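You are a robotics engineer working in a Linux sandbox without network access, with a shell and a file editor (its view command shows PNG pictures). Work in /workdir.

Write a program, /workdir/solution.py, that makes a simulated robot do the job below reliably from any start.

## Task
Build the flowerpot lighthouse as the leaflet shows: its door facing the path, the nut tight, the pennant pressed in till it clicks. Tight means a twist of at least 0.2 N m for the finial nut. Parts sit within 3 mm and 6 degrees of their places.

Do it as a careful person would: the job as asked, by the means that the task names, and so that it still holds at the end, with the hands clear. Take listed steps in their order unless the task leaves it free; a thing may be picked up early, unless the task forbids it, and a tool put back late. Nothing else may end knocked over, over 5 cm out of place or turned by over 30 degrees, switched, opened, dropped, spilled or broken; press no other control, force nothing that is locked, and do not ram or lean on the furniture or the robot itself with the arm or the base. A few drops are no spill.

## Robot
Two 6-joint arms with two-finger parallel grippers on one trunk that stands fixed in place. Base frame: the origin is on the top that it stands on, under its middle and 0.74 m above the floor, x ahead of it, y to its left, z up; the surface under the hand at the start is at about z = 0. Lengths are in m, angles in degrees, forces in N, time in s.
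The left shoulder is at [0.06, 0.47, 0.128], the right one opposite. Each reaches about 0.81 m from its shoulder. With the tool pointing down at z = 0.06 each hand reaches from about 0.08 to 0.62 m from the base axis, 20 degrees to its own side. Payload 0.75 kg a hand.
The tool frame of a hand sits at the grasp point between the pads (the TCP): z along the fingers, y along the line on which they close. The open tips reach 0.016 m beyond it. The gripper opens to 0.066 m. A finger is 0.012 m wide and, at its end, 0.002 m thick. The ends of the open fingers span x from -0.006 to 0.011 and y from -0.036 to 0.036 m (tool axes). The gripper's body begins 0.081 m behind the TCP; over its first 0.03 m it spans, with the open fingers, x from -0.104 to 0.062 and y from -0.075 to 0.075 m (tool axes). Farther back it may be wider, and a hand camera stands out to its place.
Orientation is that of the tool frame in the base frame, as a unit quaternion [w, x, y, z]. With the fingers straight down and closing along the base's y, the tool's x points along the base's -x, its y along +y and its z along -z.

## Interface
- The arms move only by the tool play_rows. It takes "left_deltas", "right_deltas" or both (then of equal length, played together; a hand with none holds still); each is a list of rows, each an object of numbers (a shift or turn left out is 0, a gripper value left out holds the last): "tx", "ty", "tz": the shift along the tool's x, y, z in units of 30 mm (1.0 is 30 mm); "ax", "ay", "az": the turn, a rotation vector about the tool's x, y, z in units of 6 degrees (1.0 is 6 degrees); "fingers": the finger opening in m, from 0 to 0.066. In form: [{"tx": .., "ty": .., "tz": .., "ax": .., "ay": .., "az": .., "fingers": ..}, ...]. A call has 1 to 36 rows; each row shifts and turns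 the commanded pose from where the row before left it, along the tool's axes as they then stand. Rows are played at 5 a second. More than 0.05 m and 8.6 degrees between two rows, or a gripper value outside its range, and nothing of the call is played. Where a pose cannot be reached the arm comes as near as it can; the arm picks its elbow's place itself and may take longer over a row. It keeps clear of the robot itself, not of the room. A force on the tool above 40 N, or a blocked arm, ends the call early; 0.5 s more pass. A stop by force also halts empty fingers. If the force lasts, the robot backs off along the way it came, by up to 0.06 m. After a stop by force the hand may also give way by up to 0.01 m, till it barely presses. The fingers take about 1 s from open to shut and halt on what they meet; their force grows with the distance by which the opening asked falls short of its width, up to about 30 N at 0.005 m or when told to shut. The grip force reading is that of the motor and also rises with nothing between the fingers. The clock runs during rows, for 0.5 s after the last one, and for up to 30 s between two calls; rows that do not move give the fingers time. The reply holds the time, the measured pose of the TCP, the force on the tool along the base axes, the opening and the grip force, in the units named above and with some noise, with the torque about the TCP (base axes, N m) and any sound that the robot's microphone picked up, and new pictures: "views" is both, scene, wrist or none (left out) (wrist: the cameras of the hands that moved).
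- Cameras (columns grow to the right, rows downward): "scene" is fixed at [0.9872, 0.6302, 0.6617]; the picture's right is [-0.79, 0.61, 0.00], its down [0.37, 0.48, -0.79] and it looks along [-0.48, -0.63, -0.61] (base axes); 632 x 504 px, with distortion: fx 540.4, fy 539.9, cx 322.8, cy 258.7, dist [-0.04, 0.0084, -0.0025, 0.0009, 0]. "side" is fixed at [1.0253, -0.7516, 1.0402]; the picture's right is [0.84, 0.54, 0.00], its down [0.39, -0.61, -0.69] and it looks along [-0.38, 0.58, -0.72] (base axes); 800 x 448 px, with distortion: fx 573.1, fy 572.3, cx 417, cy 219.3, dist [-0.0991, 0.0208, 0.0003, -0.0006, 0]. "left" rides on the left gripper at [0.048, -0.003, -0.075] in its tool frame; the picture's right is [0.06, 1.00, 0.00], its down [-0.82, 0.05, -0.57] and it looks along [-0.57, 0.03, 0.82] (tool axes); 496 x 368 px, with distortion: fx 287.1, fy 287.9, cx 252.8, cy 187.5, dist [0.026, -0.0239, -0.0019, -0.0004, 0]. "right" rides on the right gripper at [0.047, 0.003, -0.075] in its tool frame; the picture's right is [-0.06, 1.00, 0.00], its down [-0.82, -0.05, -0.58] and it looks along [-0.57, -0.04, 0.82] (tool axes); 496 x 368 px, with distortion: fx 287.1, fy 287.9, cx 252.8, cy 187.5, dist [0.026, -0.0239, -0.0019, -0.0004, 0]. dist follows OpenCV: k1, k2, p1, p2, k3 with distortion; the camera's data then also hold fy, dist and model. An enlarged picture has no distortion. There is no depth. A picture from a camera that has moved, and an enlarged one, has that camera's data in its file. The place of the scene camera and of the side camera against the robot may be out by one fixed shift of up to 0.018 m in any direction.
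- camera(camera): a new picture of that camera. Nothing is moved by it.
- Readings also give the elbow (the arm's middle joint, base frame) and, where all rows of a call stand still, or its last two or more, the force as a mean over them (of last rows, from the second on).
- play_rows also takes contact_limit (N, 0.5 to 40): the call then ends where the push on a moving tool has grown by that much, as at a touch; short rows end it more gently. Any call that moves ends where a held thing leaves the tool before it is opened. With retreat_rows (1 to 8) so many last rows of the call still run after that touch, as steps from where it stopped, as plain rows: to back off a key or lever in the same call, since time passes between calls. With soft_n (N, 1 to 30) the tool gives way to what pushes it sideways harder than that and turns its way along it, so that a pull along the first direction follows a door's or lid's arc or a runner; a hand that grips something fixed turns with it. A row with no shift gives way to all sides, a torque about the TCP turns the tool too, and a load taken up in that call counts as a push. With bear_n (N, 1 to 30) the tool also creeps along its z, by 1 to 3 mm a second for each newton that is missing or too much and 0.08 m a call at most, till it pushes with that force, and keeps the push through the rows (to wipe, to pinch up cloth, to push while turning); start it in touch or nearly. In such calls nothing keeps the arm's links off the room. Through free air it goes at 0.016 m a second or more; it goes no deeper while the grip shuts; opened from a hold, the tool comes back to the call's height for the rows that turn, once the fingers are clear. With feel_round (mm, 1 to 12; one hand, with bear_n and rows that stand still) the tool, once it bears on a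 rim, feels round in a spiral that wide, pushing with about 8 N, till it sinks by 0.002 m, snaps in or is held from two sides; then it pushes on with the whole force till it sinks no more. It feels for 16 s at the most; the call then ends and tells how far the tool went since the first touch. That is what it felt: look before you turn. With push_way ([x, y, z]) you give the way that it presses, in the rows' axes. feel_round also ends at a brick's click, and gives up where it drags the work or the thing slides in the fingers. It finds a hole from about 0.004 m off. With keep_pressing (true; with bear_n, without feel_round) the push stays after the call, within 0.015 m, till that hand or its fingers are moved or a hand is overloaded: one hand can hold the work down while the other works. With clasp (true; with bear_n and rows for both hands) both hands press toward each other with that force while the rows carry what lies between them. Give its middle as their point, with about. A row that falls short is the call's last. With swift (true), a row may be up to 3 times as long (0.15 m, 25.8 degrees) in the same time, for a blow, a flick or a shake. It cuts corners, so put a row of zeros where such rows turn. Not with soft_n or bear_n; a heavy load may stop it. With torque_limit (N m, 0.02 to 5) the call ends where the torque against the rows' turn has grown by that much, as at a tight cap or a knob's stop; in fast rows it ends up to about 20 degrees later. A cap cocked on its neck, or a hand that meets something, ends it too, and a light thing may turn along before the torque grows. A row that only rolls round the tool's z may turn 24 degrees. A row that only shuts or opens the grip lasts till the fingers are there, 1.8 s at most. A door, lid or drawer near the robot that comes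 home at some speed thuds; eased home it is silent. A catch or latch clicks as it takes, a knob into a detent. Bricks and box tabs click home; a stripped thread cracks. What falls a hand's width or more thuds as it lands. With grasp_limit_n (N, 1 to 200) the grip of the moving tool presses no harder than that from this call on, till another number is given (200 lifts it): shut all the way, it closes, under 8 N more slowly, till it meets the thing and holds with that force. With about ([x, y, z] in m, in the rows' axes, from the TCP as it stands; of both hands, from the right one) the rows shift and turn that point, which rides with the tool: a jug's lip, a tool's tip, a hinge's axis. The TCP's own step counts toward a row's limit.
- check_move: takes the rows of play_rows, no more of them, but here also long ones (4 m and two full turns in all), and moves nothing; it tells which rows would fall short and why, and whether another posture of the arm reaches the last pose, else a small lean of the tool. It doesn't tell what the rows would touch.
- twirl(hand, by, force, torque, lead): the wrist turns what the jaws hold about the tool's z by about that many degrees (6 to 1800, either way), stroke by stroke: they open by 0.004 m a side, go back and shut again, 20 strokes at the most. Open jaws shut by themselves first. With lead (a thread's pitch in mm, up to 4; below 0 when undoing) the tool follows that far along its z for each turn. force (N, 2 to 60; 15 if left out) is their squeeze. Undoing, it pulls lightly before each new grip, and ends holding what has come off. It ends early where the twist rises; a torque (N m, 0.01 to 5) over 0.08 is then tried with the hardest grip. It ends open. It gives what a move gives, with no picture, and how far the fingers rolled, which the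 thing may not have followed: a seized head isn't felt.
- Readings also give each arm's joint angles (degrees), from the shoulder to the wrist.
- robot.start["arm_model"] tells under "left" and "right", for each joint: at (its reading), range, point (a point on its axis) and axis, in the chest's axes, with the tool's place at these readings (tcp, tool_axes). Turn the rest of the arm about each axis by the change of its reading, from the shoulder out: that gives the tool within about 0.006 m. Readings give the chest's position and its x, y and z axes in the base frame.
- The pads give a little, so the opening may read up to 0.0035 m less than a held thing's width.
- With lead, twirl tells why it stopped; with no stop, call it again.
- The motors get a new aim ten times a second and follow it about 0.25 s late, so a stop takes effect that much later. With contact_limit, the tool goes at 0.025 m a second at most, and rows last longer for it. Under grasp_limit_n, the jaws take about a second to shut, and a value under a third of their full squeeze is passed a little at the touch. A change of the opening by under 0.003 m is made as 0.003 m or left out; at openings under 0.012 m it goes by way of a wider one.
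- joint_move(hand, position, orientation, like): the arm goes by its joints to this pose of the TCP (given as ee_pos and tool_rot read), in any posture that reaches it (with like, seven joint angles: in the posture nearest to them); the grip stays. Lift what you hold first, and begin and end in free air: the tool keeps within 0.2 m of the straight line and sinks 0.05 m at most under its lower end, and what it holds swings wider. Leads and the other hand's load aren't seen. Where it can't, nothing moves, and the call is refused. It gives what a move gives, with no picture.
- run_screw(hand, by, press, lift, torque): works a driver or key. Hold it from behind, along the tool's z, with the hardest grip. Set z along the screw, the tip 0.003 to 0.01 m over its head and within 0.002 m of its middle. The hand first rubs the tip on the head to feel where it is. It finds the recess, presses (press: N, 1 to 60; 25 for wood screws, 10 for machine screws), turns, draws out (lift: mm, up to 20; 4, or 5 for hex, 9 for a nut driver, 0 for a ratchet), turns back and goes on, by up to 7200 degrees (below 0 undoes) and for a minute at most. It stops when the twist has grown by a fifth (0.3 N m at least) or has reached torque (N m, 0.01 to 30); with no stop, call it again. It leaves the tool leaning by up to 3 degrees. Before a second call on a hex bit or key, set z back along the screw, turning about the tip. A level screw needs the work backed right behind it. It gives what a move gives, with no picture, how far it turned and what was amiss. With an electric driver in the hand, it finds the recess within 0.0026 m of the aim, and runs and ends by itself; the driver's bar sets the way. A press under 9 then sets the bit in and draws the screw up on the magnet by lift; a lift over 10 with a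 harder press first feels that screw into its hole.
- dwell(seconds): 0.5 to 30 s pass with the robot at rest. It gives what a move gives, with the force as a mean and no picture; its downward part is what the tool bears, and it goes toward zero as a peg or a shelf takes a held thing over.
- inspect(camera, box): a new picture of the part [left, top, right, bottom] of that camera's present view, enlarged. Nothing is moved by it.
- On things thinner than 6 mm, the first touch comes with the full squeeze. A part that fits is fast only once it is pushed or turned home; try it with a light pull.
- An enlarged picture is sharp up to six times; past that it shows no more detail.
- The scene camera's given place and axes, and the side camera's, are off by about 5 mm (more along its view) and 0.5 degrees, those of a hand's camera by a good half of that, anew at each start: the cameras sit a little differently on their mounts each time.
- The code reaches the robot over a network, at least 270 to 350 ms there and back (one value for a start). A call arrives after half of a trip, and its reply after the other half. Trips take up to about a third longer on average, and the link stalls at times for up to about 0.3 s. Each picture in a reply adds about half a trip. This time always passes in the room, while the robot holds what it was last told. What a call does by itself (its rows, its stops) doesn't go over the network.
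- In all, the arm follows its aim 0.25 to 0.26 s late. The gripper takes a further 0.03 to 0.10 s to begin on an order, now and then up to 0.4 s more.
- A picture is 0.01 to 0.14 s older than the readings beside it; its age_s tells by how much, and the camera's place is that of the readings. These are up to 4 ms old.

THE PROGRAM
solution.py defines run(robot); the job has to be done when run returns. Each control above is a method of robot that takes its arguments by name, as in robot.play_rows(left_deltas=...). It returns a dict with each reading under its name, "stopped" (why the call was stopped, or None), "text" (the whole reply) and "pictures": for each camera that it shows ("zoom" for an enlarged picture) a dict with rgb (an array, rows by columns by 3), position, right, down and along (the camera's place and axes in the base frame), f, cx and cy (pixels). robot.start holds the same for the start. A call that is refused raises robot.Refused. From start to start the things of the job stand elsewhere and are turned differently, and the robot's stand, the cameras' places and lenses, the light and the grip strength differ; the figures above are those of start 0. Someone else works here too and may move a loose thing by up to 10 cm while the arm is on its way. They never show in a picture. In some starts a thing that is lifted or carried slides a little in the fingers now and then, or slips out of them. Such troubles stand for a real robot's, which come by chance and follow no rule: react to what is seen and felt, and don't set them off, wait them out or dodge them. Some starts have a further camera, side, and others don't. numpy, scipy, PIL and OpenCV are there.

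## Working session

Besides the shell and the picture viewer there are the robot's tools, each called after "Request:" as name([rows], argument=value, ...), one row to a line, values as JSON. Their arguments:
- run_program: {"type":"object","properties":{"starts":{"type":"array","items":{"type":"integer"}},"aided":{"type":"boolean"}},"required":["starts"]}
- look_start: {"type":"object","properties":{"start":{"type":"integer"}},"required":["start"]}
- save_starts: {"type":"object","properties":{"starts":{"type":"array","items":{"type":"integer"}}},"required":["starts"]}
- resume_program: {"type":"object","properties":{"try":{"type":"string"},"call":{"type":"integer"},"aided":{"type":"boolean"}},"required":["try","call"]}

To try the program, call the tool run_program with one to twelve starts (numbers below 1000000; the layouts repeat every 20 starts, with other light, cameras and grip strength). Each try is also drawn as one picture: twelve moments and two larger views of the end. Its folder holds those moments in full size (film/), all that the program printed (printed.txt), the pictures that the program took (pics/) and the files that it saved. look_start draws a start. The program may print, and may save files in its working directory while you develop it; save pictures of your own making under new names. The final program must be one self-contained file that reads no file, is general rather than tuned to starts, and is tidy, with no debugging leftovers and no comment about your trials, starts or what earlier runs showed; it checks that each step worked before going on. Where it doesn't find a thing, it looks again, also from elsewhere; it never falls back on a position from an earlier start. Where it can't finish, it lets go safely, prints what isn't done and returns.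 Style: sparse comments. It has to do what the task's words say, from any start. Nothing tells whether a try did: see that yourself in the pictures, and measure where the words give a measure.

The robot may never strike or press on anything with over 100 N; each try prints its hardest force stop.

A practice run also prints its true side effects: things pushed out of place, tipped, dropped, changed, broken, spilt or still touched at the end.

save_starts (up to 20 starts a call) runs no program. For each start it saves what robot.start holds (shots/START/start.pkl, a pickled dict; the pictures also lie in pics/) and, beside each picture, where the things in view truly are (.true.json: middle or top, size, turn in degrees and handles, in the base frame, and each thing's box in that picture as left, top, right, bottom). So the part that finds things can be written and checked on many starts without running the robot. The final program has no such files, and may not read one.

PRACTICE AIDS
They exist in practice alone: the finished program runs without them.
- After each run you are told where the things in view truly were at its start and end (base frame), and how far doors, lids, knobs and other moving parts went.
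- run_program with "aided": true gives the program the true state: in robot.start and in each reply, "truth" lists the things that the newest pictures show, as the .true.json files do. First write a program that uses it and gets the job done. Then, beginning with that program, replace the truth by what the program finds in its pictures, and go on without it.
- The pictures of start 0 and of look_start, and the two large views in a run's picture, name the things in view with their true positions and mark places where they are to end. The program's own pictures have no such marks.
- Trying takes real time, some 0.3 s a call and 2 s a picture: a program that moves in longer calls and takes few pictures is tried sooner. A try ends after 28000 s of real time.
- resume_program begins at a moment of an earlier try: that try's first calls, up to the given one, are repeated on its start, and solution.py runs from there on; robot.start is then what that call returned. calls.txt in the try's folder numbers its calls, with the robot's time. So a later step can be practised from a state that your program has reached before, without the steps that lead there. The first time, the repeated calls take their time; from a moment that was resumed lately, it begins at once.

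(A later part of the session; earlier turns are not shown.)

```bash
cd /workdir; cat src/a_geom.py src/b_shapes.py
```

```text
"""Builds the flowerpot lighthouse with two leaning hands, guided by shape models fitted to the pictures."""
import functools
import itertools

import cv2
import numpy as np
from scipy.linalg import block_diag
from scipy.spatial import ConvexHull
from scipy.spatial.transform import Rotation

cv2.setNumThreads(1)
MM, DEG = 1e-3, np.pi / 180
UP = np.array([0.0, 0.0, 1.0])
RNG = np.random.default_rng(0)
norm, inv = np.linalg.norm, np.linalg.inv


class Trouble(Exception):
    """A step did not work out."""


# ---------------------------------------------------------------- poses

def plane_turn(angle, i, j):
    R = np.zeros(np.shape(angle) + (3, 3))
    R[..., i, i] = R[..., j, j] = np.cos(angle)
    R[..., j, i] = np.sin(angle)
    R[..., i, j], R[..., 3 - i - j, 3 - i - j] = -R[..., j, i], 1
    return R


def ry(angle):
    return plane_turn(angle, 2, 0)


def rz(angle):
    return plane_turn(angle, 0, 1)


def pose(R=np.eye(3), p=(0, 0, 0)):
    M = np.zeros(np.shape(R)[:-2] + (4, 4))
    M[..., :3, :3], M[..., :3, 3], M[..., 3, 3] = R, p, 1
    return M


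def rot(v):
    return cv2.Rodrigues(np.asarray(v, float))[0]


def rotvec(R):
    return Rotation.from_matrix(R).as_rotvec()


def unit(v):
    return v / (norm(v, axis=-1, keepdims=True) + 1e-12)


def wrap(a):
    return (a + np.pi) % (2 * np.pi) - np.pi


def carry(M, points):
    return points @ M[:3, :3].T + M[:3, 3]


def shifted(M, d):
    return pose(M[..., :3, :3], M[..., :3, 3] + d)


def nudged(M, d):
    """M shifted by d[:3] and turned about its own origin by d[3:], both in base axes."""
    return pose(rot(d[3:]) @ M[:3, :3], M[:3, 3] + d[:3])


def gap(A, B):
    """The nudge that takes A to B."""
    return np.r_[B[:3, 3] - A[:3, 3], rotvec(B[:3, :3] @ A[:3, :3].T)]


def turned_about(M, R, point):
    return pose(R @ M[:3, :3], point + R @ (M[:3, 3] - point))


def swing(a, b):
    """The shortest rotation that takes direction a to direction b."""
    axis = np.cross(a, b)
    if norm(axis) < 1e-9 and a @ b < 0:
        axis = np.cross(a, [0.6, 0.8, 0.01]) * 1e-6
    return rot(unit(axis) * np.arctan2(norm(axis), a @ b))


def tilt_of(M):
    return np.arccos(np.clip(M[2, 2], -1, 1))


def yaw_of(M):
    R = swing(M[:3, 2], UP) @ M[:3, :3]
    return np.arctan2(R[1, 0], R[0, 0])


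def spread(shift, turn):
    """Standard deviations of a nudge, from mm and degrees."""
    return np.r_[np.ones(3) * shift * MM, np.ones(3) * turn * DEG]


# ---------------------------------------------------------------- shapes

class Lathe:
    """A solid of revolution; rows of (radius, height, paint up to the next row) in mm run anticlockwise."""
    CELL, RIM = 0.25 * MM, 3 * MM

    def __init__(self, rows, at=(0, 0, 0)):
        self.rz = np.array([r[:2] for r in rows], float) * MM
        self.paint = [r[2] for r in rows]
        self.at = np.array(at, float) * MM
        self.step = np.roll(self.rz, -1, 0) - self.rz
        self.normal = unit(self.step[:, ::-1] * [1, -1])
        self.real = self.rz[:, 0] + np.roll(self.rz[:, 0], -1) > 0
        bend = np.sum(self.normal * np.roll(self.normal, 1, 0), 1)
        self.crease = (bend < np.cos(38 * DEG)) | (np.array(self.paint) != np.roll(self.paint, 1))
        self.low = np.array([0, self.rz[:, 1].min() - self.RIM])
        self.field = None
        r = self.rz[:, 0].max()
        self.box = self.at + [[-r, -r, self.rz[:, 1].min()], [r, r, self.rz[:, 1].max()]]

    def distance(self, points):
        if self.field is None:
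            size = np.ceil((self.rz.max(0) + self.RIM - self.low) / self.CELL).astype(int) + 1
            grid = self.low + np.stack(np.indices(size), -1) * self.CELL
            near, inside = np.full(size, 1.0), np.zeros(size, bool)
            for a, d in zip(self.rz[self.real], self.step[self.real]):
                t = np.clip((grid - a) @ d / (d @ d), 0, 1)
                near = np.minimum(near, norm(grid - a - t[..., None] * d, axis=-1))
                if d[1]:
                    t = (grid[..., 1] + 1e-7 - a[1]) / d[1]
                    inside ^= (t >= 0) & (t < 1) & (a[0] + t * d[0] > grid[..., 0])
            self.field = np.where(inside, -near, near).astype(np.float32)
        p = points - self.at
        i = np.hypot(p[..., 0], p[..., 1]) / self.CELL
        j = (p[..., 2] - self.low[1]) / self.CELL
        ic, jc = np.minimum(i, self.field.shape[0] - 1), np.clip(j, 0, self.field.shape[1] - 1)
        return self.field[(ic + 0.5).astype(int), (jc + 0.5).astype(int)] + np.hypot(i - ic, j - jc) * self.CELL

    def outline(self, eye, pitch):
        eye = eye - self.at
        reach, side = np.hypot(eye[0], eye[1]) + 1e-9, np.arctan2(eye[1], eye[0])
        points, tangents = [], []
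        for k, (r, z) in enumerate(self.rz):
            if r > 0:
                n = int(np.clip(2 * np.pi * r / pitch, 10, 120))
                a = (np.arange(n) + 0.37 * k) * 2 * np.pi / n
                f0, f1 = (m[0] * (reach * np.cos(a - side) - r) + m[1] * (eye[2] - z) > 0
                          for m in self.normal[[k - 1, k]])
                a = a[(f0 | f1) if self.crease[k] else (f0 != f1)]
                points.append(np.c_[r * np.cos(a), r * np.sin(a), 0 * a + z])
                tangents.append(np.c_[-np.sin(a), np.cos(a), 0 * a])
            (nr, nz), (dr, dz) = self.normal[k], self.step[k]
            if self.real[k] and nr > 0.05 and abs(c := (nr * r - nz * (eye[2] - z)) / (nr * reach)) < 1:
                n = int(np.hypot(dr, dz) / pitch + 0.6)
                t = (np.arange(n) + 0.5) / max(n, 1)
                for a in (side - np.arccos(c), side + np.arccos(c)):
                    points.append(np.c_[(r + t * dr) * np.cos(a), (r + t * dr) * np.sin(a), z + t * dz])
                    tangents.append(np.tile(unit(np.array([dr * np.cos(a), dr * np.sin(a), dz])), (n, 1)))
        return np.vstack(points) + self.at, np.vstack(tangents)

    def skin(self, pitch):
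        for k in np.flatnonzero(self.real):
            n = int(norm(self.step[k]) / pitch + 1)
            for r, z in self.rz[k] + np.outer((np.arange(n) + 0.5) / n, self.step[k]):
                m = int(2 * np.pi * r / pitch + 3)
                a = (np.arange(m) + z / pitch * 0.4) * 2 * np.pi / m
                out = np.c_[np.cos(a), np.sin(a), 0 * a]
                yield self.at + out * r + UP * z, out * self.normal[k, 0] + UP * self.normal[k, 1], self.paint[k]


class Block:
    """A convex solid, from its corners in mm."""

    def __init__(self, corners, paint):
        self.corners, self.paint = np.array(corners, float) * MM, paint
        hull = ConvexHull(self.corners)
        self.faces = [(self.corners[s], e[:3]) for s, e in zip(hull.simplices, hull.equations)]
        self.planes = np.unique(hull.equations.round(7), axis=0)
        edges = [(np.delete(s, k), hull.equations[[i, j], :3]) for i, s in enumerate(hull.simplices)
                 for k, j in enumerate(hull.neighbors[i]) if i < j]
        self.edges = [(self.corners[ends], n) for ends, n in edges if n[0] @ n[1] < 0.999]
        self.box = np.array([self.corners.min(0), self.corners.max(0)])

    def distance(self, points):
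        return (points @ self.planes[:, :3].T + self.planes[:, 3]).max(-1)

    def outline(self, eye, pitch):
        points, tangents = [np.zeros((0, 3))], [np.zeros((0, 3))]
        for (a, b), normals in self.edges:
            front = normals @ (eye - a) > 0
            if front.sum() == 1 or front.all() and normals[0] @ normals[1] < 0.85:
                n = int(norm(b - a) / pitch + 0.4)
                points.append(a + np.outer((np.arange(n) + 0.5) / max(n, 1), b - a))
                tangents.append(np.tile(unit(b - a), (n, 1)))
        return np.vstack(points), np.vstack(tangents)

    def skin(self, pitch):
        for (a, b, c), normal in self.faces:
            n = int(norm(np.cross(b - a, c - a)) / 2 / pitch ** 2 + 1)
            u = (0.5 + np.outer(np.arange(n) + 1, [0.7549, 0.5698])) % 1
            u[u.sum(1) > 1] = 1 - u[u.sum(1) > 1]
            yield a + u @ [b - a, c - a], np.tile(normal, (n, 1)), self.paint


class Mark:
    """A painted line on a surface, from its points in mm."""

    def __init__(self, points, normal):
        self.points, self.normal = np.array(points, float) * MM, np.array(normal, float)

    def outline(self, eye, pitch):
        steps = np.diff(self.points, axis=0)
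        run = np.r_[0, np.cumsum(norm(steps, axis=1))]
        at = np.arange(pitch / 2, run[-1], pitch)
        if unit(eye - self.points[0]) @ self.normal < 0.25:
            at = at[:0]
        k = np.searchsorted(run, at) - 1
        return self.points[k] + unit(steps[k]) * (at - run[k])[:, None], unit(steps[k])


class Shape:
    def __init__(self, *solids, marks=(), clear=False):
        self.solids, self.marks, self.clear = solids, tuple(marks), clear
        boxes = np.array([s.box for s in solids])
        self.box = np.array([boxes[:, 0].min(0), boxes[:, 1].max(0)])
        self.middle, self.size = self.box.mean(0), norm(self.box[1] - self.box[0]) / 2
        self.skins = {}

    def distance(self, points):
        return np.min([s.distance(points) for s in self.solids], 0)

    def outline(self, eye, pitch):
        return [np.vstack(x) for x in zip(*(s.outline(eye, pitch) for s in self.solids + self.marks))]

    def skin(self, pitch):
        """Points, normals and paints all over the surface."""
        if pitch not in self.skins:
            rows = [row for s in self.solids for row in s.skin(pitch)]
            points, normals = np.vstack([r[0] for r in rows]), np.vstack([r[1] for r in rows])
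            paints = np.concatenate([[r[2]] * len(r[0]) for r in rows])
            bare = self.distance(points + normals * 0.5 * MM) > 0
            self.skins[pitch] = points[bare], normals[bare], paints[bare]
        return self.skins[pitch]

    def hides(self, points, eye, depth=0.3 * MM):
        hidden = np.zeros(len(points), bool)
        ray = unit(eye - points) + 1e-12
        for solid in () if self.clear else self.solids:
            ends = (solid.box[:, None] + np.array([depth, -depth])[:, None, None] - points) / ray
            near = np.maximum(ends.min(0).max(1), 0.5 * MM if depth > 0 else 2.5 * MM)
            far = np.minimum(ends.max(0).min(1), norm(eye - points, axis=1))
            k = np.flatnonzero((far > near) & ~hidden)
            if len(k):
                t = near[k, None] + (far - near)[k, None] * np.linspace(0.02, 1, 40) ** 1.2
                hidden[k] = (solid.distance(points[k, None] + t[..., None] * ray[k, None]) < -depth).any(1)
        return hidden


def brick(xs, ys, zs, paint="black"):
    return Block(list(itertools.product(xs, ys, zs)), paint)


def oval(x, y, z, a, b):
    t = np.linspace(0, 2 * np.pi, 25)
    return Mark(np.c_[x + a * np.cos(t), y + b * np.sin(t), z + 0 * t], UP)


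def turned(paint, *rows, at=(0, 0, 0)):
    return Lathe([(*row, paint)[:3] for row in rows], at)


def pot(height, rim, top, paint, rim_paint, marks=()):
    band = top + 4 * (rim - 1.8 - top) / (height - 9.6)
    return Shape(turned("clay", (rim - 5, 0), (rim, 0, rim_paint), (rim, 9.6, rim_paint), (rim - 1.8, 9.6, paint),
                        (band, height - 4), (top, height), (4.6, height), (4.6, height - 4), (top - 3, height - 4)),
                 marks=marks)


def on_large_pot(x, z):
    return x, -np.sqrt((38.6 - (z - 9.6) * 0.227) ** 2 - x * x), z


def window(y):
    return Mark([(-6, y, 12), (6, y, 12), (6, y, 22), (-6, y, 22), (-6, y, 12)], (0, np.sign(y), 0))


DOOR = Mark([on_large_pot(x, z) for x, z in ((-9.4, 11), (-9.4, 35), (-8, 38.7), (-4.4, 40.2), (4.4, 40.2),
                                             (8, 38.7), (9.4, 35), (9.4, 11))], (0, -1, 0.2))
PLATE, ROD_TOP, BOARD = 22 * MM, 230 * MM, 8 * MM
TREE_HOLE, HUT_PLACE = np.array([-69.5, -18.5, 22]) * MM, np.array([71, -12, 22]) * MM
SHAPES = {
    "base": Shape(brick((-100, 100), (-72, 72), (0, 22), "green"),
                  turned("steel", (0, 22), (3.9, 22), (3.9, 229.2), (3.1, 230), (0, 230)),
                  *[turned("cream", (0, 0), (3, 0), (3, 8.2), (2, 9.2), (0, 9.2), at=(71, y, 22)) for y in (1, -25)],
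                  marks=[oval(-69.5, -18.5, 22, 5.4, 5.4), oval(-1, -46.4, 22, 10, 3.9),
                         oval(1.2, -55.7, 22, 10, 3.9), oval(-1, -65.1, 22, 10, 3.9)]),
    "large": pot(62, 40, 26.4, "white", "black", [DOOR]),
    "medium": pot(54, 35, 22.9, "red", "red"),
    "small": pot(46, 30, 19.3, "white", "white"),
    "spacer": Shape(turned("cream", (6.1, 0), (9.5, 0), (9.5, 38), (6.1, 38), (4.6, 36.5), (4.6, 1.5))),
    "saucer": Shape(turned("black", (4.6, 0), (29, 0), (29, 13.5), (25.1, 13.5), (25.1, 4.5), (4.6, 4.5))),
    "bead": Shape(turned("yellow", (6.1, 0), (9, 0), (11.4, 5), (11.4, 17), (9, 22), (6.1, 22), (4.6, 20.5),
                         (4.6, 1.5))),
    "tube": Shape(turned("brass", (16, 0), (19.2, 0), (19.2, 3, "glass"), (19.2, 29), (19.2, 32), (16, 32, "glass")),
                  clear=True),
    "roof": Shape(turned("red", (4.6, 0), (15, 0), (15, 3), (25, 3), (25, 11), (4.6, 17.2))),
    "tree": Shape(turned("pine", (0, 0, "cream"), (3.9, 0, "cream"), (3.9, 10, "brown"), (4.8, 10, "brown"),
                         (4.8, 17), (9.7, 17), (13, 20), (13, 30), (9.1, 38.7), (10.5, 39), (1, 62), (0, 62))),
    "nut": Shape(turned("brass", (4.5, 0), (12.9, 0), (12.9, 11), (8, 11), (8, 26), (5.4, 26), (4.2, 24.8),
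                        (4.2, 1))),
    "pennant": Shape(turned("brass", (0, 0), (2.9, 0), (3.9, 1), (3.9, 11), (6.5, 11), (6.5, 22), (2.7, 25),
                            (2.7, 48), (0, 48)),
                     Block([(x, y, z) for x, z in ((2.7, 31), (2.7, 47), (29, 39)) for y in (-0.6, 0.6)], "blue")),
    "hut": Shape(brick((-16, 16), (-24.5, 24.5), (0, 26), "wood"),
                 Block([(x, y, z) for x, z in ((-16, 26), (16, 26), (0, 39)) for y in (-24.7, 24.7)], "blue")),
    "board": Shape(brick((-120, 120), (-140, 140), (0, 8), "wood")),
    "leaflet": Shape(Block([(x, y, z) for x in (-210, 210) for y, z in ((-96, 0), (96, 0), (42, 265))], "white")),
    "rack": Shape(brick((-65, 65), (-14, 14), (0, 15), "brown")),
}


def finger(side):
    blade = ((-1.4, 0, 16), (-1.4, 1, 16), (8.2, 0, 16), (8.2, 1, 16), (-26.7, 7.2, -56), (-26.7, 26.5, -56),
             (-20.7, 24.3, -39), (19, 6.4, -36.2), (19, 24.3, -36.2), (19, 7.2, -60), (19, 26.5, -60))
    lobe = [(x, y, z) for x, z in ((19, -36), (27, -43), (30.5, -50), (27, -58), (10, -60)) for y in (7.2, 26.5)]
    foot = list(itertools.product((-18, 18), (7.2, 24.5), (-79, -60)))
    return Shape(*[Block(np.array(corners) * (1, side, 1), "black") for corners in (blade, lobe, foot)])


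def prism(outline, half_width):
    return Block([(x, y, z) for x, z in outline for y in (-half_width, half_width)], "black")


FINGERS = {side: finger(side) for side in (-1, 1)}
FINGER_TIP = np.array([[-1.4, 0, 16], [8.2, 0, 16]]) * MM
PALM = Shape(brick((-18, 18), (-76, 76), (-103, -79)), brick((-31, 27), (-22, 22), (-140, -90)),
             prism(((-102, -102), (-112, -127), (-76, -146), (-64, -122)), 22),
             prism(((-76, -146), (-64, -118), (-31, -112), (-31, -142)), 18),
             prism(((40, -81), (50, -71), (64, -80), (55, -95), (27, -90)), 12),
             brick((-27, 27), (-30, 30), (-225, -140)))
LINKS = {1: Shape(brick((-22, 22), (-32, 32), (-25, 270)), brick((-22, 85), (-32, 32), (270, 325))),
         2: Shape(brick((-24, 24), (-32, 32), (0, 200))), 3: Shape(brick((-24, 24), (-30, 30), (0, 110)))}
```

```bash
cd /workdir; cat src/c_vision.py
```

```text
# ---------------------------------------------------------------- fitting shapes to pictures

class Frame:
    """The pose of a camera, of a hand or, with a shape, of a thing; it rides along with its parent."""

    def __init__(self, at, shape=None, name="", parent=None):
        self.shape, self.name, self.parent = shape, name, parent
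        self.pose = at

    @property
    def pose(self):
        return self.parent.pose @ self.local if self.parent else self.local

    @pose.setter
    def pose(self, at):
        self.local = inv(self.parent.pose) @ at if self.parent else np.array(at)

    @property
    def middle(self):
        return carry(self.pose, self.shape.middle) if self.shape else self.pose[:3, 3]

    def ride(self, parent):
        at, self.parent = self.pose, parent
        self.pose = at

    def lineage(self):
        return [self] + (self.parent.lineage() if self.parent else [])

    def distance(self, points):
        at = self.pose
        return self.shape.distance((points - at[:3, 3]) @ at[:3, :3])


def covariance(sigma, axes=np.eye(3), lever=np.zeros(3)):
    """The covariance of a frame's nudge, from standard deviations along some axes at a point away from its origin."""
    T = np.block([[axes, np.cross(lever, axes.T).T], [np.zeros((3, 3)), axes]]) * sigma
    return T @ T.T


def camera_pose(picture):
    axes = np.c_[picture["right"], picture["down"], picture["along"]]
    return pose(Rotation.from_matrix(axes).as_matrix(), picture["position"])


class View:
    """An undistorted picture, its camera's frame and the things that are known to stand in the way."""

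    def __init__(self, picture, camera, screens=()):
        self.camera, self.screens = camera, list(screens)
        self.f = np.array([picture["f"], picture.get("fy", picture["f"])])
        self.c = np.array([picture["cx"], picture["cy"]])
        self.rgb = np.ascontiguousarray(picture["rgb"])
        if picture.get("dist") is not None:
            K = np.array([[self.f[0], 0, self.c[0]], [0, self.f[1], self.c[1]], [0, 0, 1]])
            self.rgb = cv2.undistort(self.rgb, K, np.array(picture["dist"], float))
        self.size = np.array(self.rgb.shape[1::-1])
        self.cache = {}

    @property
    def eye(self):
        return self.camera.pose[:3, 3]

    def local(self, points):
        return (points - self.eye) @ self.camera.pose[:3, :3]

    def project(self, points):
        p = self.local(points)
        return p[..., :2] / np.maximum(p[..., 2:], 1e-3) * self.f + self.c

    def ray(self, pixel):
        return unit(self.camera.pose[:3, :3] @ np.r_[(pixel - self.c) / self.f, 1])

    def on_level(self, pixel, z):
        ray = self.ray(pixel)
        return self.eye + ray * (z - self.eye[2]) / ray[2]

    def shows(self, points, margin=3):
        u = self.project(points)
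        return ((u > margin) & (u < self.size - 1 - margin)).all(-1) & (self.local(points)[..., 2] > 0.02)

    def pixel(self, point):
        """The width of a pixel at that point."""
        return max(self.local(point)[2], 0.04) / self.f[0]

    def tone(self):
        """Log brightness and two colour differences, so that an edge counts alike in light and shade."""
        if "tone" not in self.cache:
            rgb = cv2.GaussianBlur(self.rgb.astype(np.float32), (0, 0), 0.8)
            mix = np.array([[0.3, 0.45, 0.25], [0.8, -0.8, 0], [0.35, 0.35, -0.7]], np.float32)
            self.cache["tone"] = cv2.transform(np.log(rgb + 0.25 * rgb.mean() + 5), mix)
        return self.cache["tone"]

    def edge_maps(self, level):
        """Edge strength in eight directions, widened and shrunk by 2 ** level."""
        if level not in self.cache:
            if level == 0:
                gx, gy = (cv2.Sobel(self.tone(), cv2.CV_32F, *d, scale=1 / 8) for d in ((1, 0), (0, 1)))
                xx, xy, yy = (cv2.transform(a * b, np.ones((1, 3))) for a, b in ((gx, gx), (gx, gy), (gy, gy)))
                power = xx + yy + 1e-9
                strength = power / (power + self.faint() ** 2)
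                c2, s2 = (xx - yy) / power, 2 * xy / power
                maps = [strength * np.maximum(c2 * np.float32(np.cos(a)) + s2 * np.float32(np.sin(a)), 0)
                        for a in np.arange(8) * np.pi / 4]
            else:
                maps = [cv2.pyrDown(cv2.dilate(m, np.ones((3, 3)))) for m in self.edge_maps(level - 1)]
            self.cache[level] = np.array(maps) if level else (np.array(maps) * 255).astype(np.uint8)
        return self.cache[level]

    def faint(self):
        """The step in tone per pixel that just stands out from the grain."""
        if "faint" not in self.cache:
            grain = np.median(norm(np.diff(self.tone()[::4], axis=1), axis=2))
            self.cache["faint"] = float(0.012 + 2.5 * grain)
        return self.cache["faint"]

    def unhidden(self, points, things, own=None):
        keep = self.shows(points)
        for thing in list(things) + self.screens:
            k = np.flatnonzero(keep)
            ray, to = unit(points[k] - self.eye), thing.middle - self.eye
            k = k[to @ to - (ray @ to) ** 2 < thing.shape.size ** 2]
            if len(k):
                back = inv(thing.pose)
                depth = 0.3 * MM if thing is own else -0.2 * MM
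                keep[k] = ~thing.shape.hides(carry(back, points[k]), carry(back, self.eye), depth)
        return keep

    def outline(self, thing, others=(), count=260):
        """Points on the visible edges of a thing, and the edges' normals in the picture."""
        if not self.shows(thing.middle, -thing.shape.size / self.pixel(thing.middle)):
            return np.zeros((0, 3)), np.zeros((0, 2))
        pitch = max(3 * self.pixel(thing.middle), thing.shape.size * 16 / count)
        points, tangents = thing.shape.outline(carry(inv(thing.pose), self.eye), pitch)
        points, tangents = carry(thing.pose, points), tangents @ thing.pose[:3, :3].T
        keep = self.unhidden(points, [thing] + [o for o in others if o is not thing], thing)
        keep &= np.abs(np.sum(tangents * unit(points - self.eye), 1)) < 0.97
        points, tangents = points[keep], tangents[keep]
        along = unit(self.project(points + tangents * 1e-4) - self.project(points))
        return points, along[:, ::-1] * [1, -1]

    def find_edges(self, points, normals, reach):
        """For each point the offset in pixels of the likeliest edge along its normal, and how clear that is."""
        steps = np.arange(-np.ceil(reach) - 2, np.ceil(reach) + 3)
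        line = self.project(points)[:, None] + normals[:, None] * steps[:, None]
        across = normals[:, None, ::-1] * [1.3, -1.3]
        tone = sum(cv2.remap(self.tone(), (line + k * across).astype(np.float32), None, cv2.INTER_LINEAR,
                             borderMode=cv2.BORDER_REPLICATE) for k in (-1, 0, 1)) / 3
        slope = norm(tone[:, 2:] - tone[:, :-2], axis=2) / 2
        before, mid, after, steps = slope[:, :-2], slope[:, 1:-1], slope[:, 2:], steps[2:-2]
        clear = mid ** 2 / (mid ** 2 + self.faint() ** 2) * ((mid >= before) & (mid > after))
        best = np.arange(len(points)), np.argmax(clear * mid ** 0.25 * np.exp(-(steps / reach) ** 2), 1)
        fine = (after - before)[best] / (2 * (2 * mid - before - after)[best].clip(1e-6))
        return steps[best[1]] + fine.clip(-0.5, 0.5), clear[best]

    def pull(self, points, normals):
        """How fast each point moves along its normal in the picture as it moves in space."""
        p = self.local(points)
        n = normals * self.f / p[:, 2:]
        return np.c_[n, -np.sum(n * p[:, :2], 1) / p[:, 2]] @ self.camera.pose[:3, :3].T


def sway(frame, thing, view):
    """1 where moving the frame moves the thing in the view, -1 where it moves the camera, else 0."""
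    return (frame in thing.lineage()) - (frame in view.camera.lineage())


def fit(things, views, free, others=(), reaches=(6, 4, 3, 2), means=None):
    """Moves the free frames (frame: spread or covariance of its prior) till the things lie on the views' edges."""
    slot = {frame: slice(6 * k, 6 * k + 6) for k, frame in enumerate(free)}
    means = {frame: frame.local for frame in free} | (means or {})
    prior = block_diag(*[inv(s if s.ndim == 2 else covariance(s)) for s in free.values()])
    for reach in reaches:
        rows, offsets, weights = [np.zeros((0, len(prior)))], [[]], [[]]
        for view, thing in itertools.product(views, things):
            signs = {f: sway(f, thing, view) for f in free}
            if not any(signs.values()):
                continue
            points, normals = view.outline(thing, [*things, *others])
            if len(points) < 6:
                continue
            offset, clear = view.find_edges(points, normals, reach)
            pull, row = view.pull(points, normals), np.zeros((len(points), len(prior)))
            for frame, sign in signs.items():
                if sign:
                    row[:, slot[frame]] = sign * np.c_[pull, np.cross(points - frame.pose[:3, 3], pull)]
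            noise = 0.5 + (0.15 * MM / view.pixel(thing.middle)) ** 2
            rows.append(row)
            offsets.append(offset)
            weights.append(clear / noise / (1 + len(points) / 60))
        J, offset, weight = np.vstack(rows), np.concatenate(offsets), np.concatenate(weights)
        home = np.concatenate([gap(f.pose, f.parent.pose @ means[f] if f.parent else means[f]) for f in free])
        step = np.zeros(len(prior))
        for scale in reach * np.array([1, 0.6, 0.4, 0.3]) + 0.3:
            w = weight / (1 + ((offset - J @ step) / scale) ** 2) ** 2
            H = J.T @ (J * w[:, None]) + prior
            step = np.linalg.solve(H, J.T @ (w * offset) + prior @ home)
        for frame in sorted(free, key=lambda f: -len(f.lineage())):
            frame.pose = nudged(frame.pose, step[slot[frame]])
    doubt = inv(H)
    return {frame: doubt[s, s] for frame, s in slot.items()}


def match(thing, views, others=()):
    """The share of a thing's visible edges that the views bear out, and how many points of them were in view."""
    hits = [np.zeros(0)]
    for view in views:
        points, normals = view.outline(thing, others)
        if len(points):
            offset, clear = view.find_edges(points, normals, 3)
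            hits.append(clear * np.exp(-(offset / (1.2 + 0.25 * MM / view.pixel(thing.middle))) ** 2))
    hits = np.concatenate(hits)
    return hits.sum() / (len(hits) + 10), len(hits)


def hunt(frame, things, views, sigma, others=(), tries=600):
    """A coarse random search for the pose of one frame, a thing's or a camera's."""
    centre, sets = frame.middle, []
    for view in views:
        moving = [t for t in things if sway(frame, t, view)]
        found = [view.outline(t, [*things, *others], 120) for t in moving]
        if sum(len(p) for p, _ in found) > 5:
            points, normals = (np.vstack(x) for x in zip(*found))
            k = RNG.permutation(len(points))[:200]
            bins = np.round(np.arctan2(normals[k, 1], normals[k, 0]) * 8 / np.pi).astype(int) % 8
            pull = [view.pull(points[k], np.tile(axis, (len(k), 1))) for axis in np.eye(2)]
            J = np.array([np.c_[g, np.cross(points[k] - centre, g)] for g in pull]) * sway(frame, moving[0], view)
            sets.append((view, view.project(points[k]).T, (J * sigma).astype(np.float32), bins))
    if not sets:
        return
    cloud = RNG.normal(size=(3 * tries, 6)).astype(np.float32)
    cloud[0], width = 0, 0.4
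    while True:
        score, blur = -0.004 * np.sum(cloud ** 2, 1), 0
        for view, u, J, bins in sets:
            jitter = width * np.sqrt(np.mean(J ** 2) * 6)
            level, blur = int(np.clip(np.log2(jitter / 1.2), 0, 3)), max(blur, jitter)
            maps = view.edge_maps(level)
            x, y = (((u[a] + cloud @ J[a].T) / 2 ** level + 0.5).astype(int).clip(0, maps.shape[2 - a] - 1)
                    for a in (0, 1))
            score += maps[bins, y, x].sum(1) / (255 * sum(len(s[3]) for s in sets))
        best = cloud[np.argsort(-score)[:tries // 25]]
        if blur < 1.2:
            break
        width *= 0.6
        cloud = np.vstack([best, best[RNG.integers(len(best), size=tries)]
                           + (RNG.normal(size=(tries, 6)) * width).astype(np.float32)])
    step = best[0] * sigma
    frame.pose = shifted(turned_about(frame.pose, rot(step[3:]), centre), step[:3])


def locate(frame, things, views, sigma, others=(), rounds=2, enough=0.75):
    """Searches for one frame's pose and fits it; keeps the best of some rounds and tells how well that matches."""
    start, best = frame.local, (-1, frame.local)
    for k in range(rounds + 1):
        frame.local = start
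        if k:
            hunt(frame, things, views, sigma, others)
        fit(things, views, {frame: sigma * 1.5}, others, means={frame: start})
        scores, counts = np.array([match(t, [v for v in views if sway(frame, t, v)], [*things, *others])
                                   for t in things]).T
        best = max(best, (scores @ counts / (counts.sum() + 1e-9), frame.local), key=lambda b: b[0])
        if best[0] > enough:
            break
    frame.local = best[1]
    return best[0]
```

```bash
cd /workdir; cat src/d_arm.py
```

```text
# ---------------------------------------------------------------- the arms

LIMITS = np.array([[-170, -100, 24, -168, -100, -168], [170, 67, 170, 168, 121, 168]]) * DEG
LINK_MASS = (0, 0.8, 0.79, 0.32, 0.41, 0.75)
LINK_MIDDLE = np.array([(0, 0, 0), (20, 0, 200), (0, 0, 105), (0, 0, 50), (0, 0, 47), (-20, 0, -90)]) * MM
UPPER_ARM, WIDE = np.array([0.05955, 0, 0.3]), 0.066


class Chain:
    """An arm's joints, with the small errors that calibration finds."""

    def __init__(self, sign, errors=np.zeros(12)):
        self.sign, self.offsets = sign, errors[:6]
        self.root = nudged(pose(p=(0.06, -sign * 0.47, 0.128)), errors[6:12])

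    def links(self, q):
        q, s = q + self.offsets, self.sign
        steps = (pose(rz(s * q[0])), pose(ry(q[1])), pose(ry(q[2]), UPPER_ARM), pose(rz(s * q[3]), 0.2 * UP),
                 pose(ry(q[4]), 0.1 * UP), pose(rz(s * q[5]), 0.2 * UP))
        return list(itertools.accumulate(steps, np.matmul, initial=self.root))[1:]

    def tool(self, q):
        return self.links(q)[-1]

    def jacobian(self, q):
        links = self.links(q)
        axes = np.array([M[:3, k] * (self.sign if k == 2 else 1) for M, k in zip(links, (2, 1, 1, 2, 1, 2))])
        return np.c_[np.cross(axes, links[-1][:3, 3] - np.array(links)[:, :3, 3]), axes].T

    def weight(self, q):
        """The torque of the arm's own weight on each joint."""
        links, axes = self.links(q), self.jacobian(q)[3:].T
        middles = np.array([carry(M, c) for M, c in zip(links, LINK_MIDDLE)])
        return np.array([np.cross(LINK_MASS[j:] @ (middles[j:] - links[j][:3, 3]), -9.81 * UP) @ axes[j]
                         for j in range(6)])

    def solve(self, M):
        """The joint angles for one tool pose or many, with the forearm rolled least; NaN where out of reach."""
        M = inv(self.root) @ M
        x, y, z = np.moveaxis(M[..., :3, 3] - 0.2 * M[..., :3, 2], -1, 0)
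        upper, crook, span = 0.30585, 0.19595, np.clip(np.sqrt(x * x + y * y + z * z), 0.05, 0.6058)
        waist = np.arctan2(y, x)
        elbow = np.arccos((span ** 2 - upper ** 2 - 0.09) / (0.6 * upper)) + crook
        shoulder = (np.arctan2(np.hypot(x, y), z) - crook
                    - np.arccos((span ** 2 + upper ** 2 - 0.09) / (2 * span * upper)))
        W = ry(-shoulder - elbow) @ rz(-waist) @ M[..., :3, :3]
        roll, twist = np.arctan2(W[..., 1, 2], W[..., 0, 2]), np.arctan2(W[..., 2, 1], -W[..., 2, 0])
        bend, s = np.arccos(W[..., 2, 2].clip(-1, 1)), self.sign
        q = wrap(np.stack([np.stack([s * waist, shoulder, elbow, s * (roll + k * np.pi), bend * (1 - 2 * k),
                                     s * (twist + k * np.pi)], -1) for k in (0, 1)]) - self.offsets)
        cost = np.where(((q > LIMITS[0]) & (q < LIMITS[1])).all(-1), np.abs(q[..., 3]) - 0.5 * np.sign(q[..., 4]), 9)
        return np.where(cost.min(0)[..., None] < 9, np.where((cost[0] < cost[1])[..., None], *q), np.nan)

    def refine(self, M, q, rounds=3):
        """Joint angles near q for a tool pose; at a straight wrist the place is kept rather than the turn."""
        w = 1 / spread(1, 1)
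        for _ in range(rounds):
            J = self.jacobian(q) * w[:, None]
            q = q + np.linalg.solve(J.T @ J + 20 * np.eye(6), J.T @ (gap(self.tool(q), M) * w))
        return q


def leaning(point, heading, lean):
    """A tool pose with the fingers closing level, leaning from straight down toward a heading."""
    return pose(rz(heading) @ ry(np.pi - lean), point)


def eased(length):
    """Shares of a move from row to row, for a move that is so many full rows long."""
    n = int(length + min(length, 2)) + 1
    speed = np.minimum(np.minimum(np.arange(n) + 1, n - np.arange(n)), 3)
    return np.cumsum(speed) / speed.sum()


SAG = np.array([0, 0.13, 0.11, 0.6, 0.35, 0]) * DEG
SLACK = np.array([0.25, 0.55, 0.45, 0.15, 0.1, 0.25]) * DEG
STIFFNESS = np.array([43, 265, 227, 10.4, 37, 10.4])
ERROR_SPREAD = np.r_[[2 * DEG] * 6, spread(6, 0.5), spread(4, 0.6)]


class Arm:
    """One arm with its soft joints, its camera and what it holds."""

    def __init__(self, robot, name):
        self.robot, self.name, self.sign = robot, name, 1 if name == "right" else -1
        self.nominal, self.chain = Chain(self.sign), Chain(self.sign)
        self.errors, self.bias, self.push, self.sightings = np.zeros(18), np.zeros(6), np.zeros(3), []
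        self.hand, self.held = Frame(np.eye(4), PALM, "hand"), None
        self.fingers = {side: Frame(np.eye(4), shape, "finger", self.hand) for side, shape in FINGERS.items()}
        self.links = {k: Frame(np.eye(4), shape, "arm") for k, shape in LINKS.items()}
        self.body = [self.hand, *self.fingers.values(), *self.links.values()]
        self.shoulder = self.nominal.root[:3, 3]
        self.note(robot.start)
        self.aim = self.q + self.droop(self.q)
        self.camera = Frame(camera_pose(robot.start["pictures"][name]), parent=self.hand)
        self.mount, self.mount_seen = self.camera.local, None

    def note(self, reply):
        q = np.delete(reply[self.name + "_joint angles"], 2) * DEG
        J = self.nominal.jacobian(q)[:3]
        miss = reply[self.name + "_ee_pos"] - self.nominal.tool(q)[:3, 3]
        self.q = q + J.T @ np.linalg.solve(J @ J.T + 0.02 * np.eye(3), miss)
        self.opening, self.force, self.moment = (np.array(reply[f"{self.name}_{reading}"])[()]
                                                 for reading in ("opening", "ft_force", "moment"))
        self.arrange(self.q, self.opening)

    def arrange(self, q, opening):
        links = self.chain.links(q)
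        self.hand.local = links[-1]
        for k, link in self.links.items():
            link.local = links[k]
        for side, finger in self.fingers.items():
            finger.local = pose(p=(0, side * opening / 2, 0))

    def bearing(self, point):
        return np.arctan2(point[1] - self.shoulder[1], point[0] - self.shoulder[0])

    def solve(self, M):
        q = self.chain.solve(M)
        return None if np.isnan(q[0]) else q

    # ------------------------------------------------------------ moving

    def droop(self, q):
        return self.bias - SAG * self.nominal.weight(q) + self.push @ self.nominal.jacobian(q)[:3] / STIFFNESS

    def play(self, aims, fingers=None, **limits):
        for k in range(0, len(aims), 36):
            rows = []
            for aim in aims[k:k + 36]:
                step = inv(self.nominal.tool(self.aim)) @ self.nominal.tool(aim)
                step = np.r_[step[:3, 3] / 0.03, rotvec(step[:3, :3]) / (6 * DEG)]
                rows.append(dict(zip(("tx", "ty", "tz", "ax", "ay", "az"), step.tolist())))
                self.aim = aim
            if fingers is not None:
                rows[0]["fingers"] = float(np.clip(fingers, 0, WIDE))
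            reply = self.robot.play_rows(**{self.name + "_deltas": rows}, **limits)
            self.note(reply)
            if reply["stopped"]:
                self.aim = self.q
                self.play([self.q + self.droop(self.q)])
                raise Trouble(f"the {self.name} arm stopped: {reply['stopped']}")

    def anchor(self, q):
        """Sets the commanded pose outright, so that it is known."""
        self.aim = q + self.droop(q)
        M = self.nominal.tool(self.aim)
        self.note(self.robot.joint_move(hand=self.name, position=M[:3, 3].tolist(),
                                        orientation=np.roll(Rotation.from_matrix(M[:3, :3]).as_quat(), 1).tolist(),
                                        like=np.insert(q / DEG, 2, 0).tolist()))

    def follow(self, path, fingers=None, learn=0.6, **limits):
        """Plays joint angles, leading each joint by its sag and friction; in free air it learns what that lacks."""
        way, aims = np.zeros(6), []
        for before, q in zip([self.q, *path], path):
            way = np.clip(way + (q - before) / (0.05 * DEG), -1, 1)
            aims.append(q + self.droop(q) + SLACK * way)
        self.play(aims + [aims[-1]] * 2 + [aims[-1] - 0.7 * SLACK * way], fingers, **limits)
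        miss = self.chain.refine(self.chain.tool(path[-1]), self.q, 1) - self.q
        JOINTS(self, aims[-1], way, path[-1], learn)  # DEV
        self.bias = np.clip(self.bias + learn * np.abs(way) * miss, -1.5 * DEG, 1.5 * DEG)

    def straight(self, goal, pace):
        start, q, path = self.hand.pose, self.q, []
        d = gap(start, goal)
        for t in eased(max(norm(d[:3]) / pace, norm(d[3:]) / (5 * DEG))):
            path.append(q := self.chain.refine(nudged(start, d * t), q))
        return path

    def slide(self, goal, pace=12 * MM, **how):
        self.follow(self.straight(goal, pace), **how)

    def sweep(self, a, b, pace=30 * MM):
        tools = [self.chain.tool(a + (b - a) * t) for t in np.linspace(0, 1, 7)]
        steps = np.array([gap(A, B) for A, B in zip(tools, tools[1:])]) * 6
        rows = max(norm(steps[:, :3], axis=1).max() / pace, norm(steps[:, 3:], axis=1).max() / (6 * DEG),
                   np.abs(b - a).max() / (8 * DEG))
        return [a + (b - a) * t for t in eased(rows)]

    def settle(self, goal, across=0.7 * MM, height=1.5 * MM, turn=1.2 * DEG, point=None, tries=7):
        """Corrects the tool till a point on it is that near its goal; the wrist, which rubs least, does the fine work."""
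        point = np.zeros(3) if point is None else carry(inv(self.hand.pose), point)
        limit = np.r_[across, across, height, [turn] * 3]
        for _ in range(tries):
            at = self.hand.pose
            miss = np.r_[carry(goal, point) - carry(at, point), gap(at, goal)[3:]] / limit
            if max(norm(miss[:2]), abs(miss[2]), norm(miss[3:])) < 1:
                return True
            J = self.chain.jacobian(self.q)
            J[:3] += np.cross(J[3:].T, at[:3, :3] @ point).T
            J /= limit[:, None]
            for joints in ([3, 4], [0, 3, 4, 5], [0, 2, 3, 4, 5], [0, 1, 2, 3, 4, 5]):
                step, part = np.zeros(6), J[:, joints]
                step[joints] = np.linalg.solve(part.T @ part + 30 * np.eye(len(joints)), part.T @ miss)
                if norm(miss - J @ step) < 0.65:
                    break
            self.follow([self.q + step * t for t in eased(norm(miss * limit) / 0.02)])
        return False

    def bear(self, force):
        """Changes the force with which the tool presses on what it rests on, without moving on."""
        steps, aim = eased(norm(force - self.push) / 2), self.aim
        change = (force - self.push) @ self.nominal.jacobian(self.q)[:3] / STIFFNESS
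        self.push = force
        self.play([aim + change * t for t in steps] + [aim + change] * 2)

    def grip(self, opening, force=None):
        self.play([self.aim] * (1 if opening else 3), opening, **({"grasp_limit_n": force} if force else {}))

    # ------------------------------------------------------------ seeing

    def view(self, others=()):
        picture = self.robot.camera(camera=self.name)["pictures"][self.name]
        return View(picture, self.camera, [*self.fingers.values(), *others])

    def calibrate(self):
        """Fits the errors of the joints, the stand and the camera's mount to where the camera was found to be."""
        for _ in range(4):
            chain, mount = Chain(self.sign, self.errors), nudged(self.mount, self.errors[12:])
            terms = []
            if self.mount_seen:
                terms.append((np.eye(6, 18, 12), gap(mount, self.mount_seen[0]), self.mount_seen[1]))
            for q, seen, doubt in self.sightings:
                tool = chain.tool(q)
                eye = tool @ mount
                J = np.hstack([chain.jacobian(q), np.eye(6), block_diag(tool[:3, :3], tool[:3, :3])])
                J[:3, :6] += np.cross(J[3:, :6].T, eye[:3, 3] - tool[:3, 3]).T
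                J[:3, 9:12] = np.cross(np.eye(3), eye[:3, 3] - self.shoulder).T
                terms.append((J, gap(eye, seen), doubt + covariance(spread(0.4, 0.1))))
            H, pull = np.diag(ERROR_SPREAD ** -2), -self.errors * ERROR_SPREAD ** -2
            for J, miss, doubt in terms:
                W = inv(doubt)
                W /= 1 + miss @ W @ miss / 30
                H, pull = H + J.T @ W @ J, pull + J.T @ W @ miss
            self.errors = self.errors + np.linalg.solve(H, pull)
        self.chain, self.camera.local = Chain(self.sign, self.errors), nudged(self.mount, self.errors[12:])
        self.arrange(self.q, self.opening)

    def sighted(self, doubt):
        """Holds for now to where the pictures put the hand, and learns from that if its doubt is given."""
        hand, eye = self.hand.pose, self.camera.pose
        if doubt is not None:
            T = np.eye(6)
            T[:3, 3:] = np.cross(np.eye(3), eye[:3, 3] - hand[:3, 3]).T
            self.sightings.append((self.q, eye, T @ doubt @ T.T))
            self.calibrate()
        self.chain.root = hand @ inv(self.chain.tool(self.q)) @ self.chain.root
        self.arrange(self.q, self.opening)

    def find_fingers(self, view, others):
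        """Fits the camera's mount to the fingers in its picture, open and nearly shut."""
        if len(self.sightings) > 2:
            return
        fingers, axes = list(self.fingers.values()), block_diag(*[self.hand.pose[:3, :3]] * 2)
        self.camera.local, doubt = self.mount_seen or (self.mount, covariance(ERROR_SPREAD[12:]))
        doubt = axes @ doubt @ axes.T
        for opening in (WIDE, 0.024):
            if opening < WIDE:
                self.grip(opening)
                view = self.view()
            start = self.camera.local
            score = locate(self.camera, fingers, [view], np.sqrt(np.diag(doubt)) + spread(0.5, 0.1), rounds=3)
            doubt = fit(fingers, [view], {self.camera: doubt}, (), (3, 2), {self.camera: start})[self.camera]
            LOG(None, "fingers", self, [view], fingers, score, gap(self.mount, self.camera.local))  # DEV
        self.mount_seen = self.camera.local, axes.T @ doubt @ axes
        self.calibrate()
```

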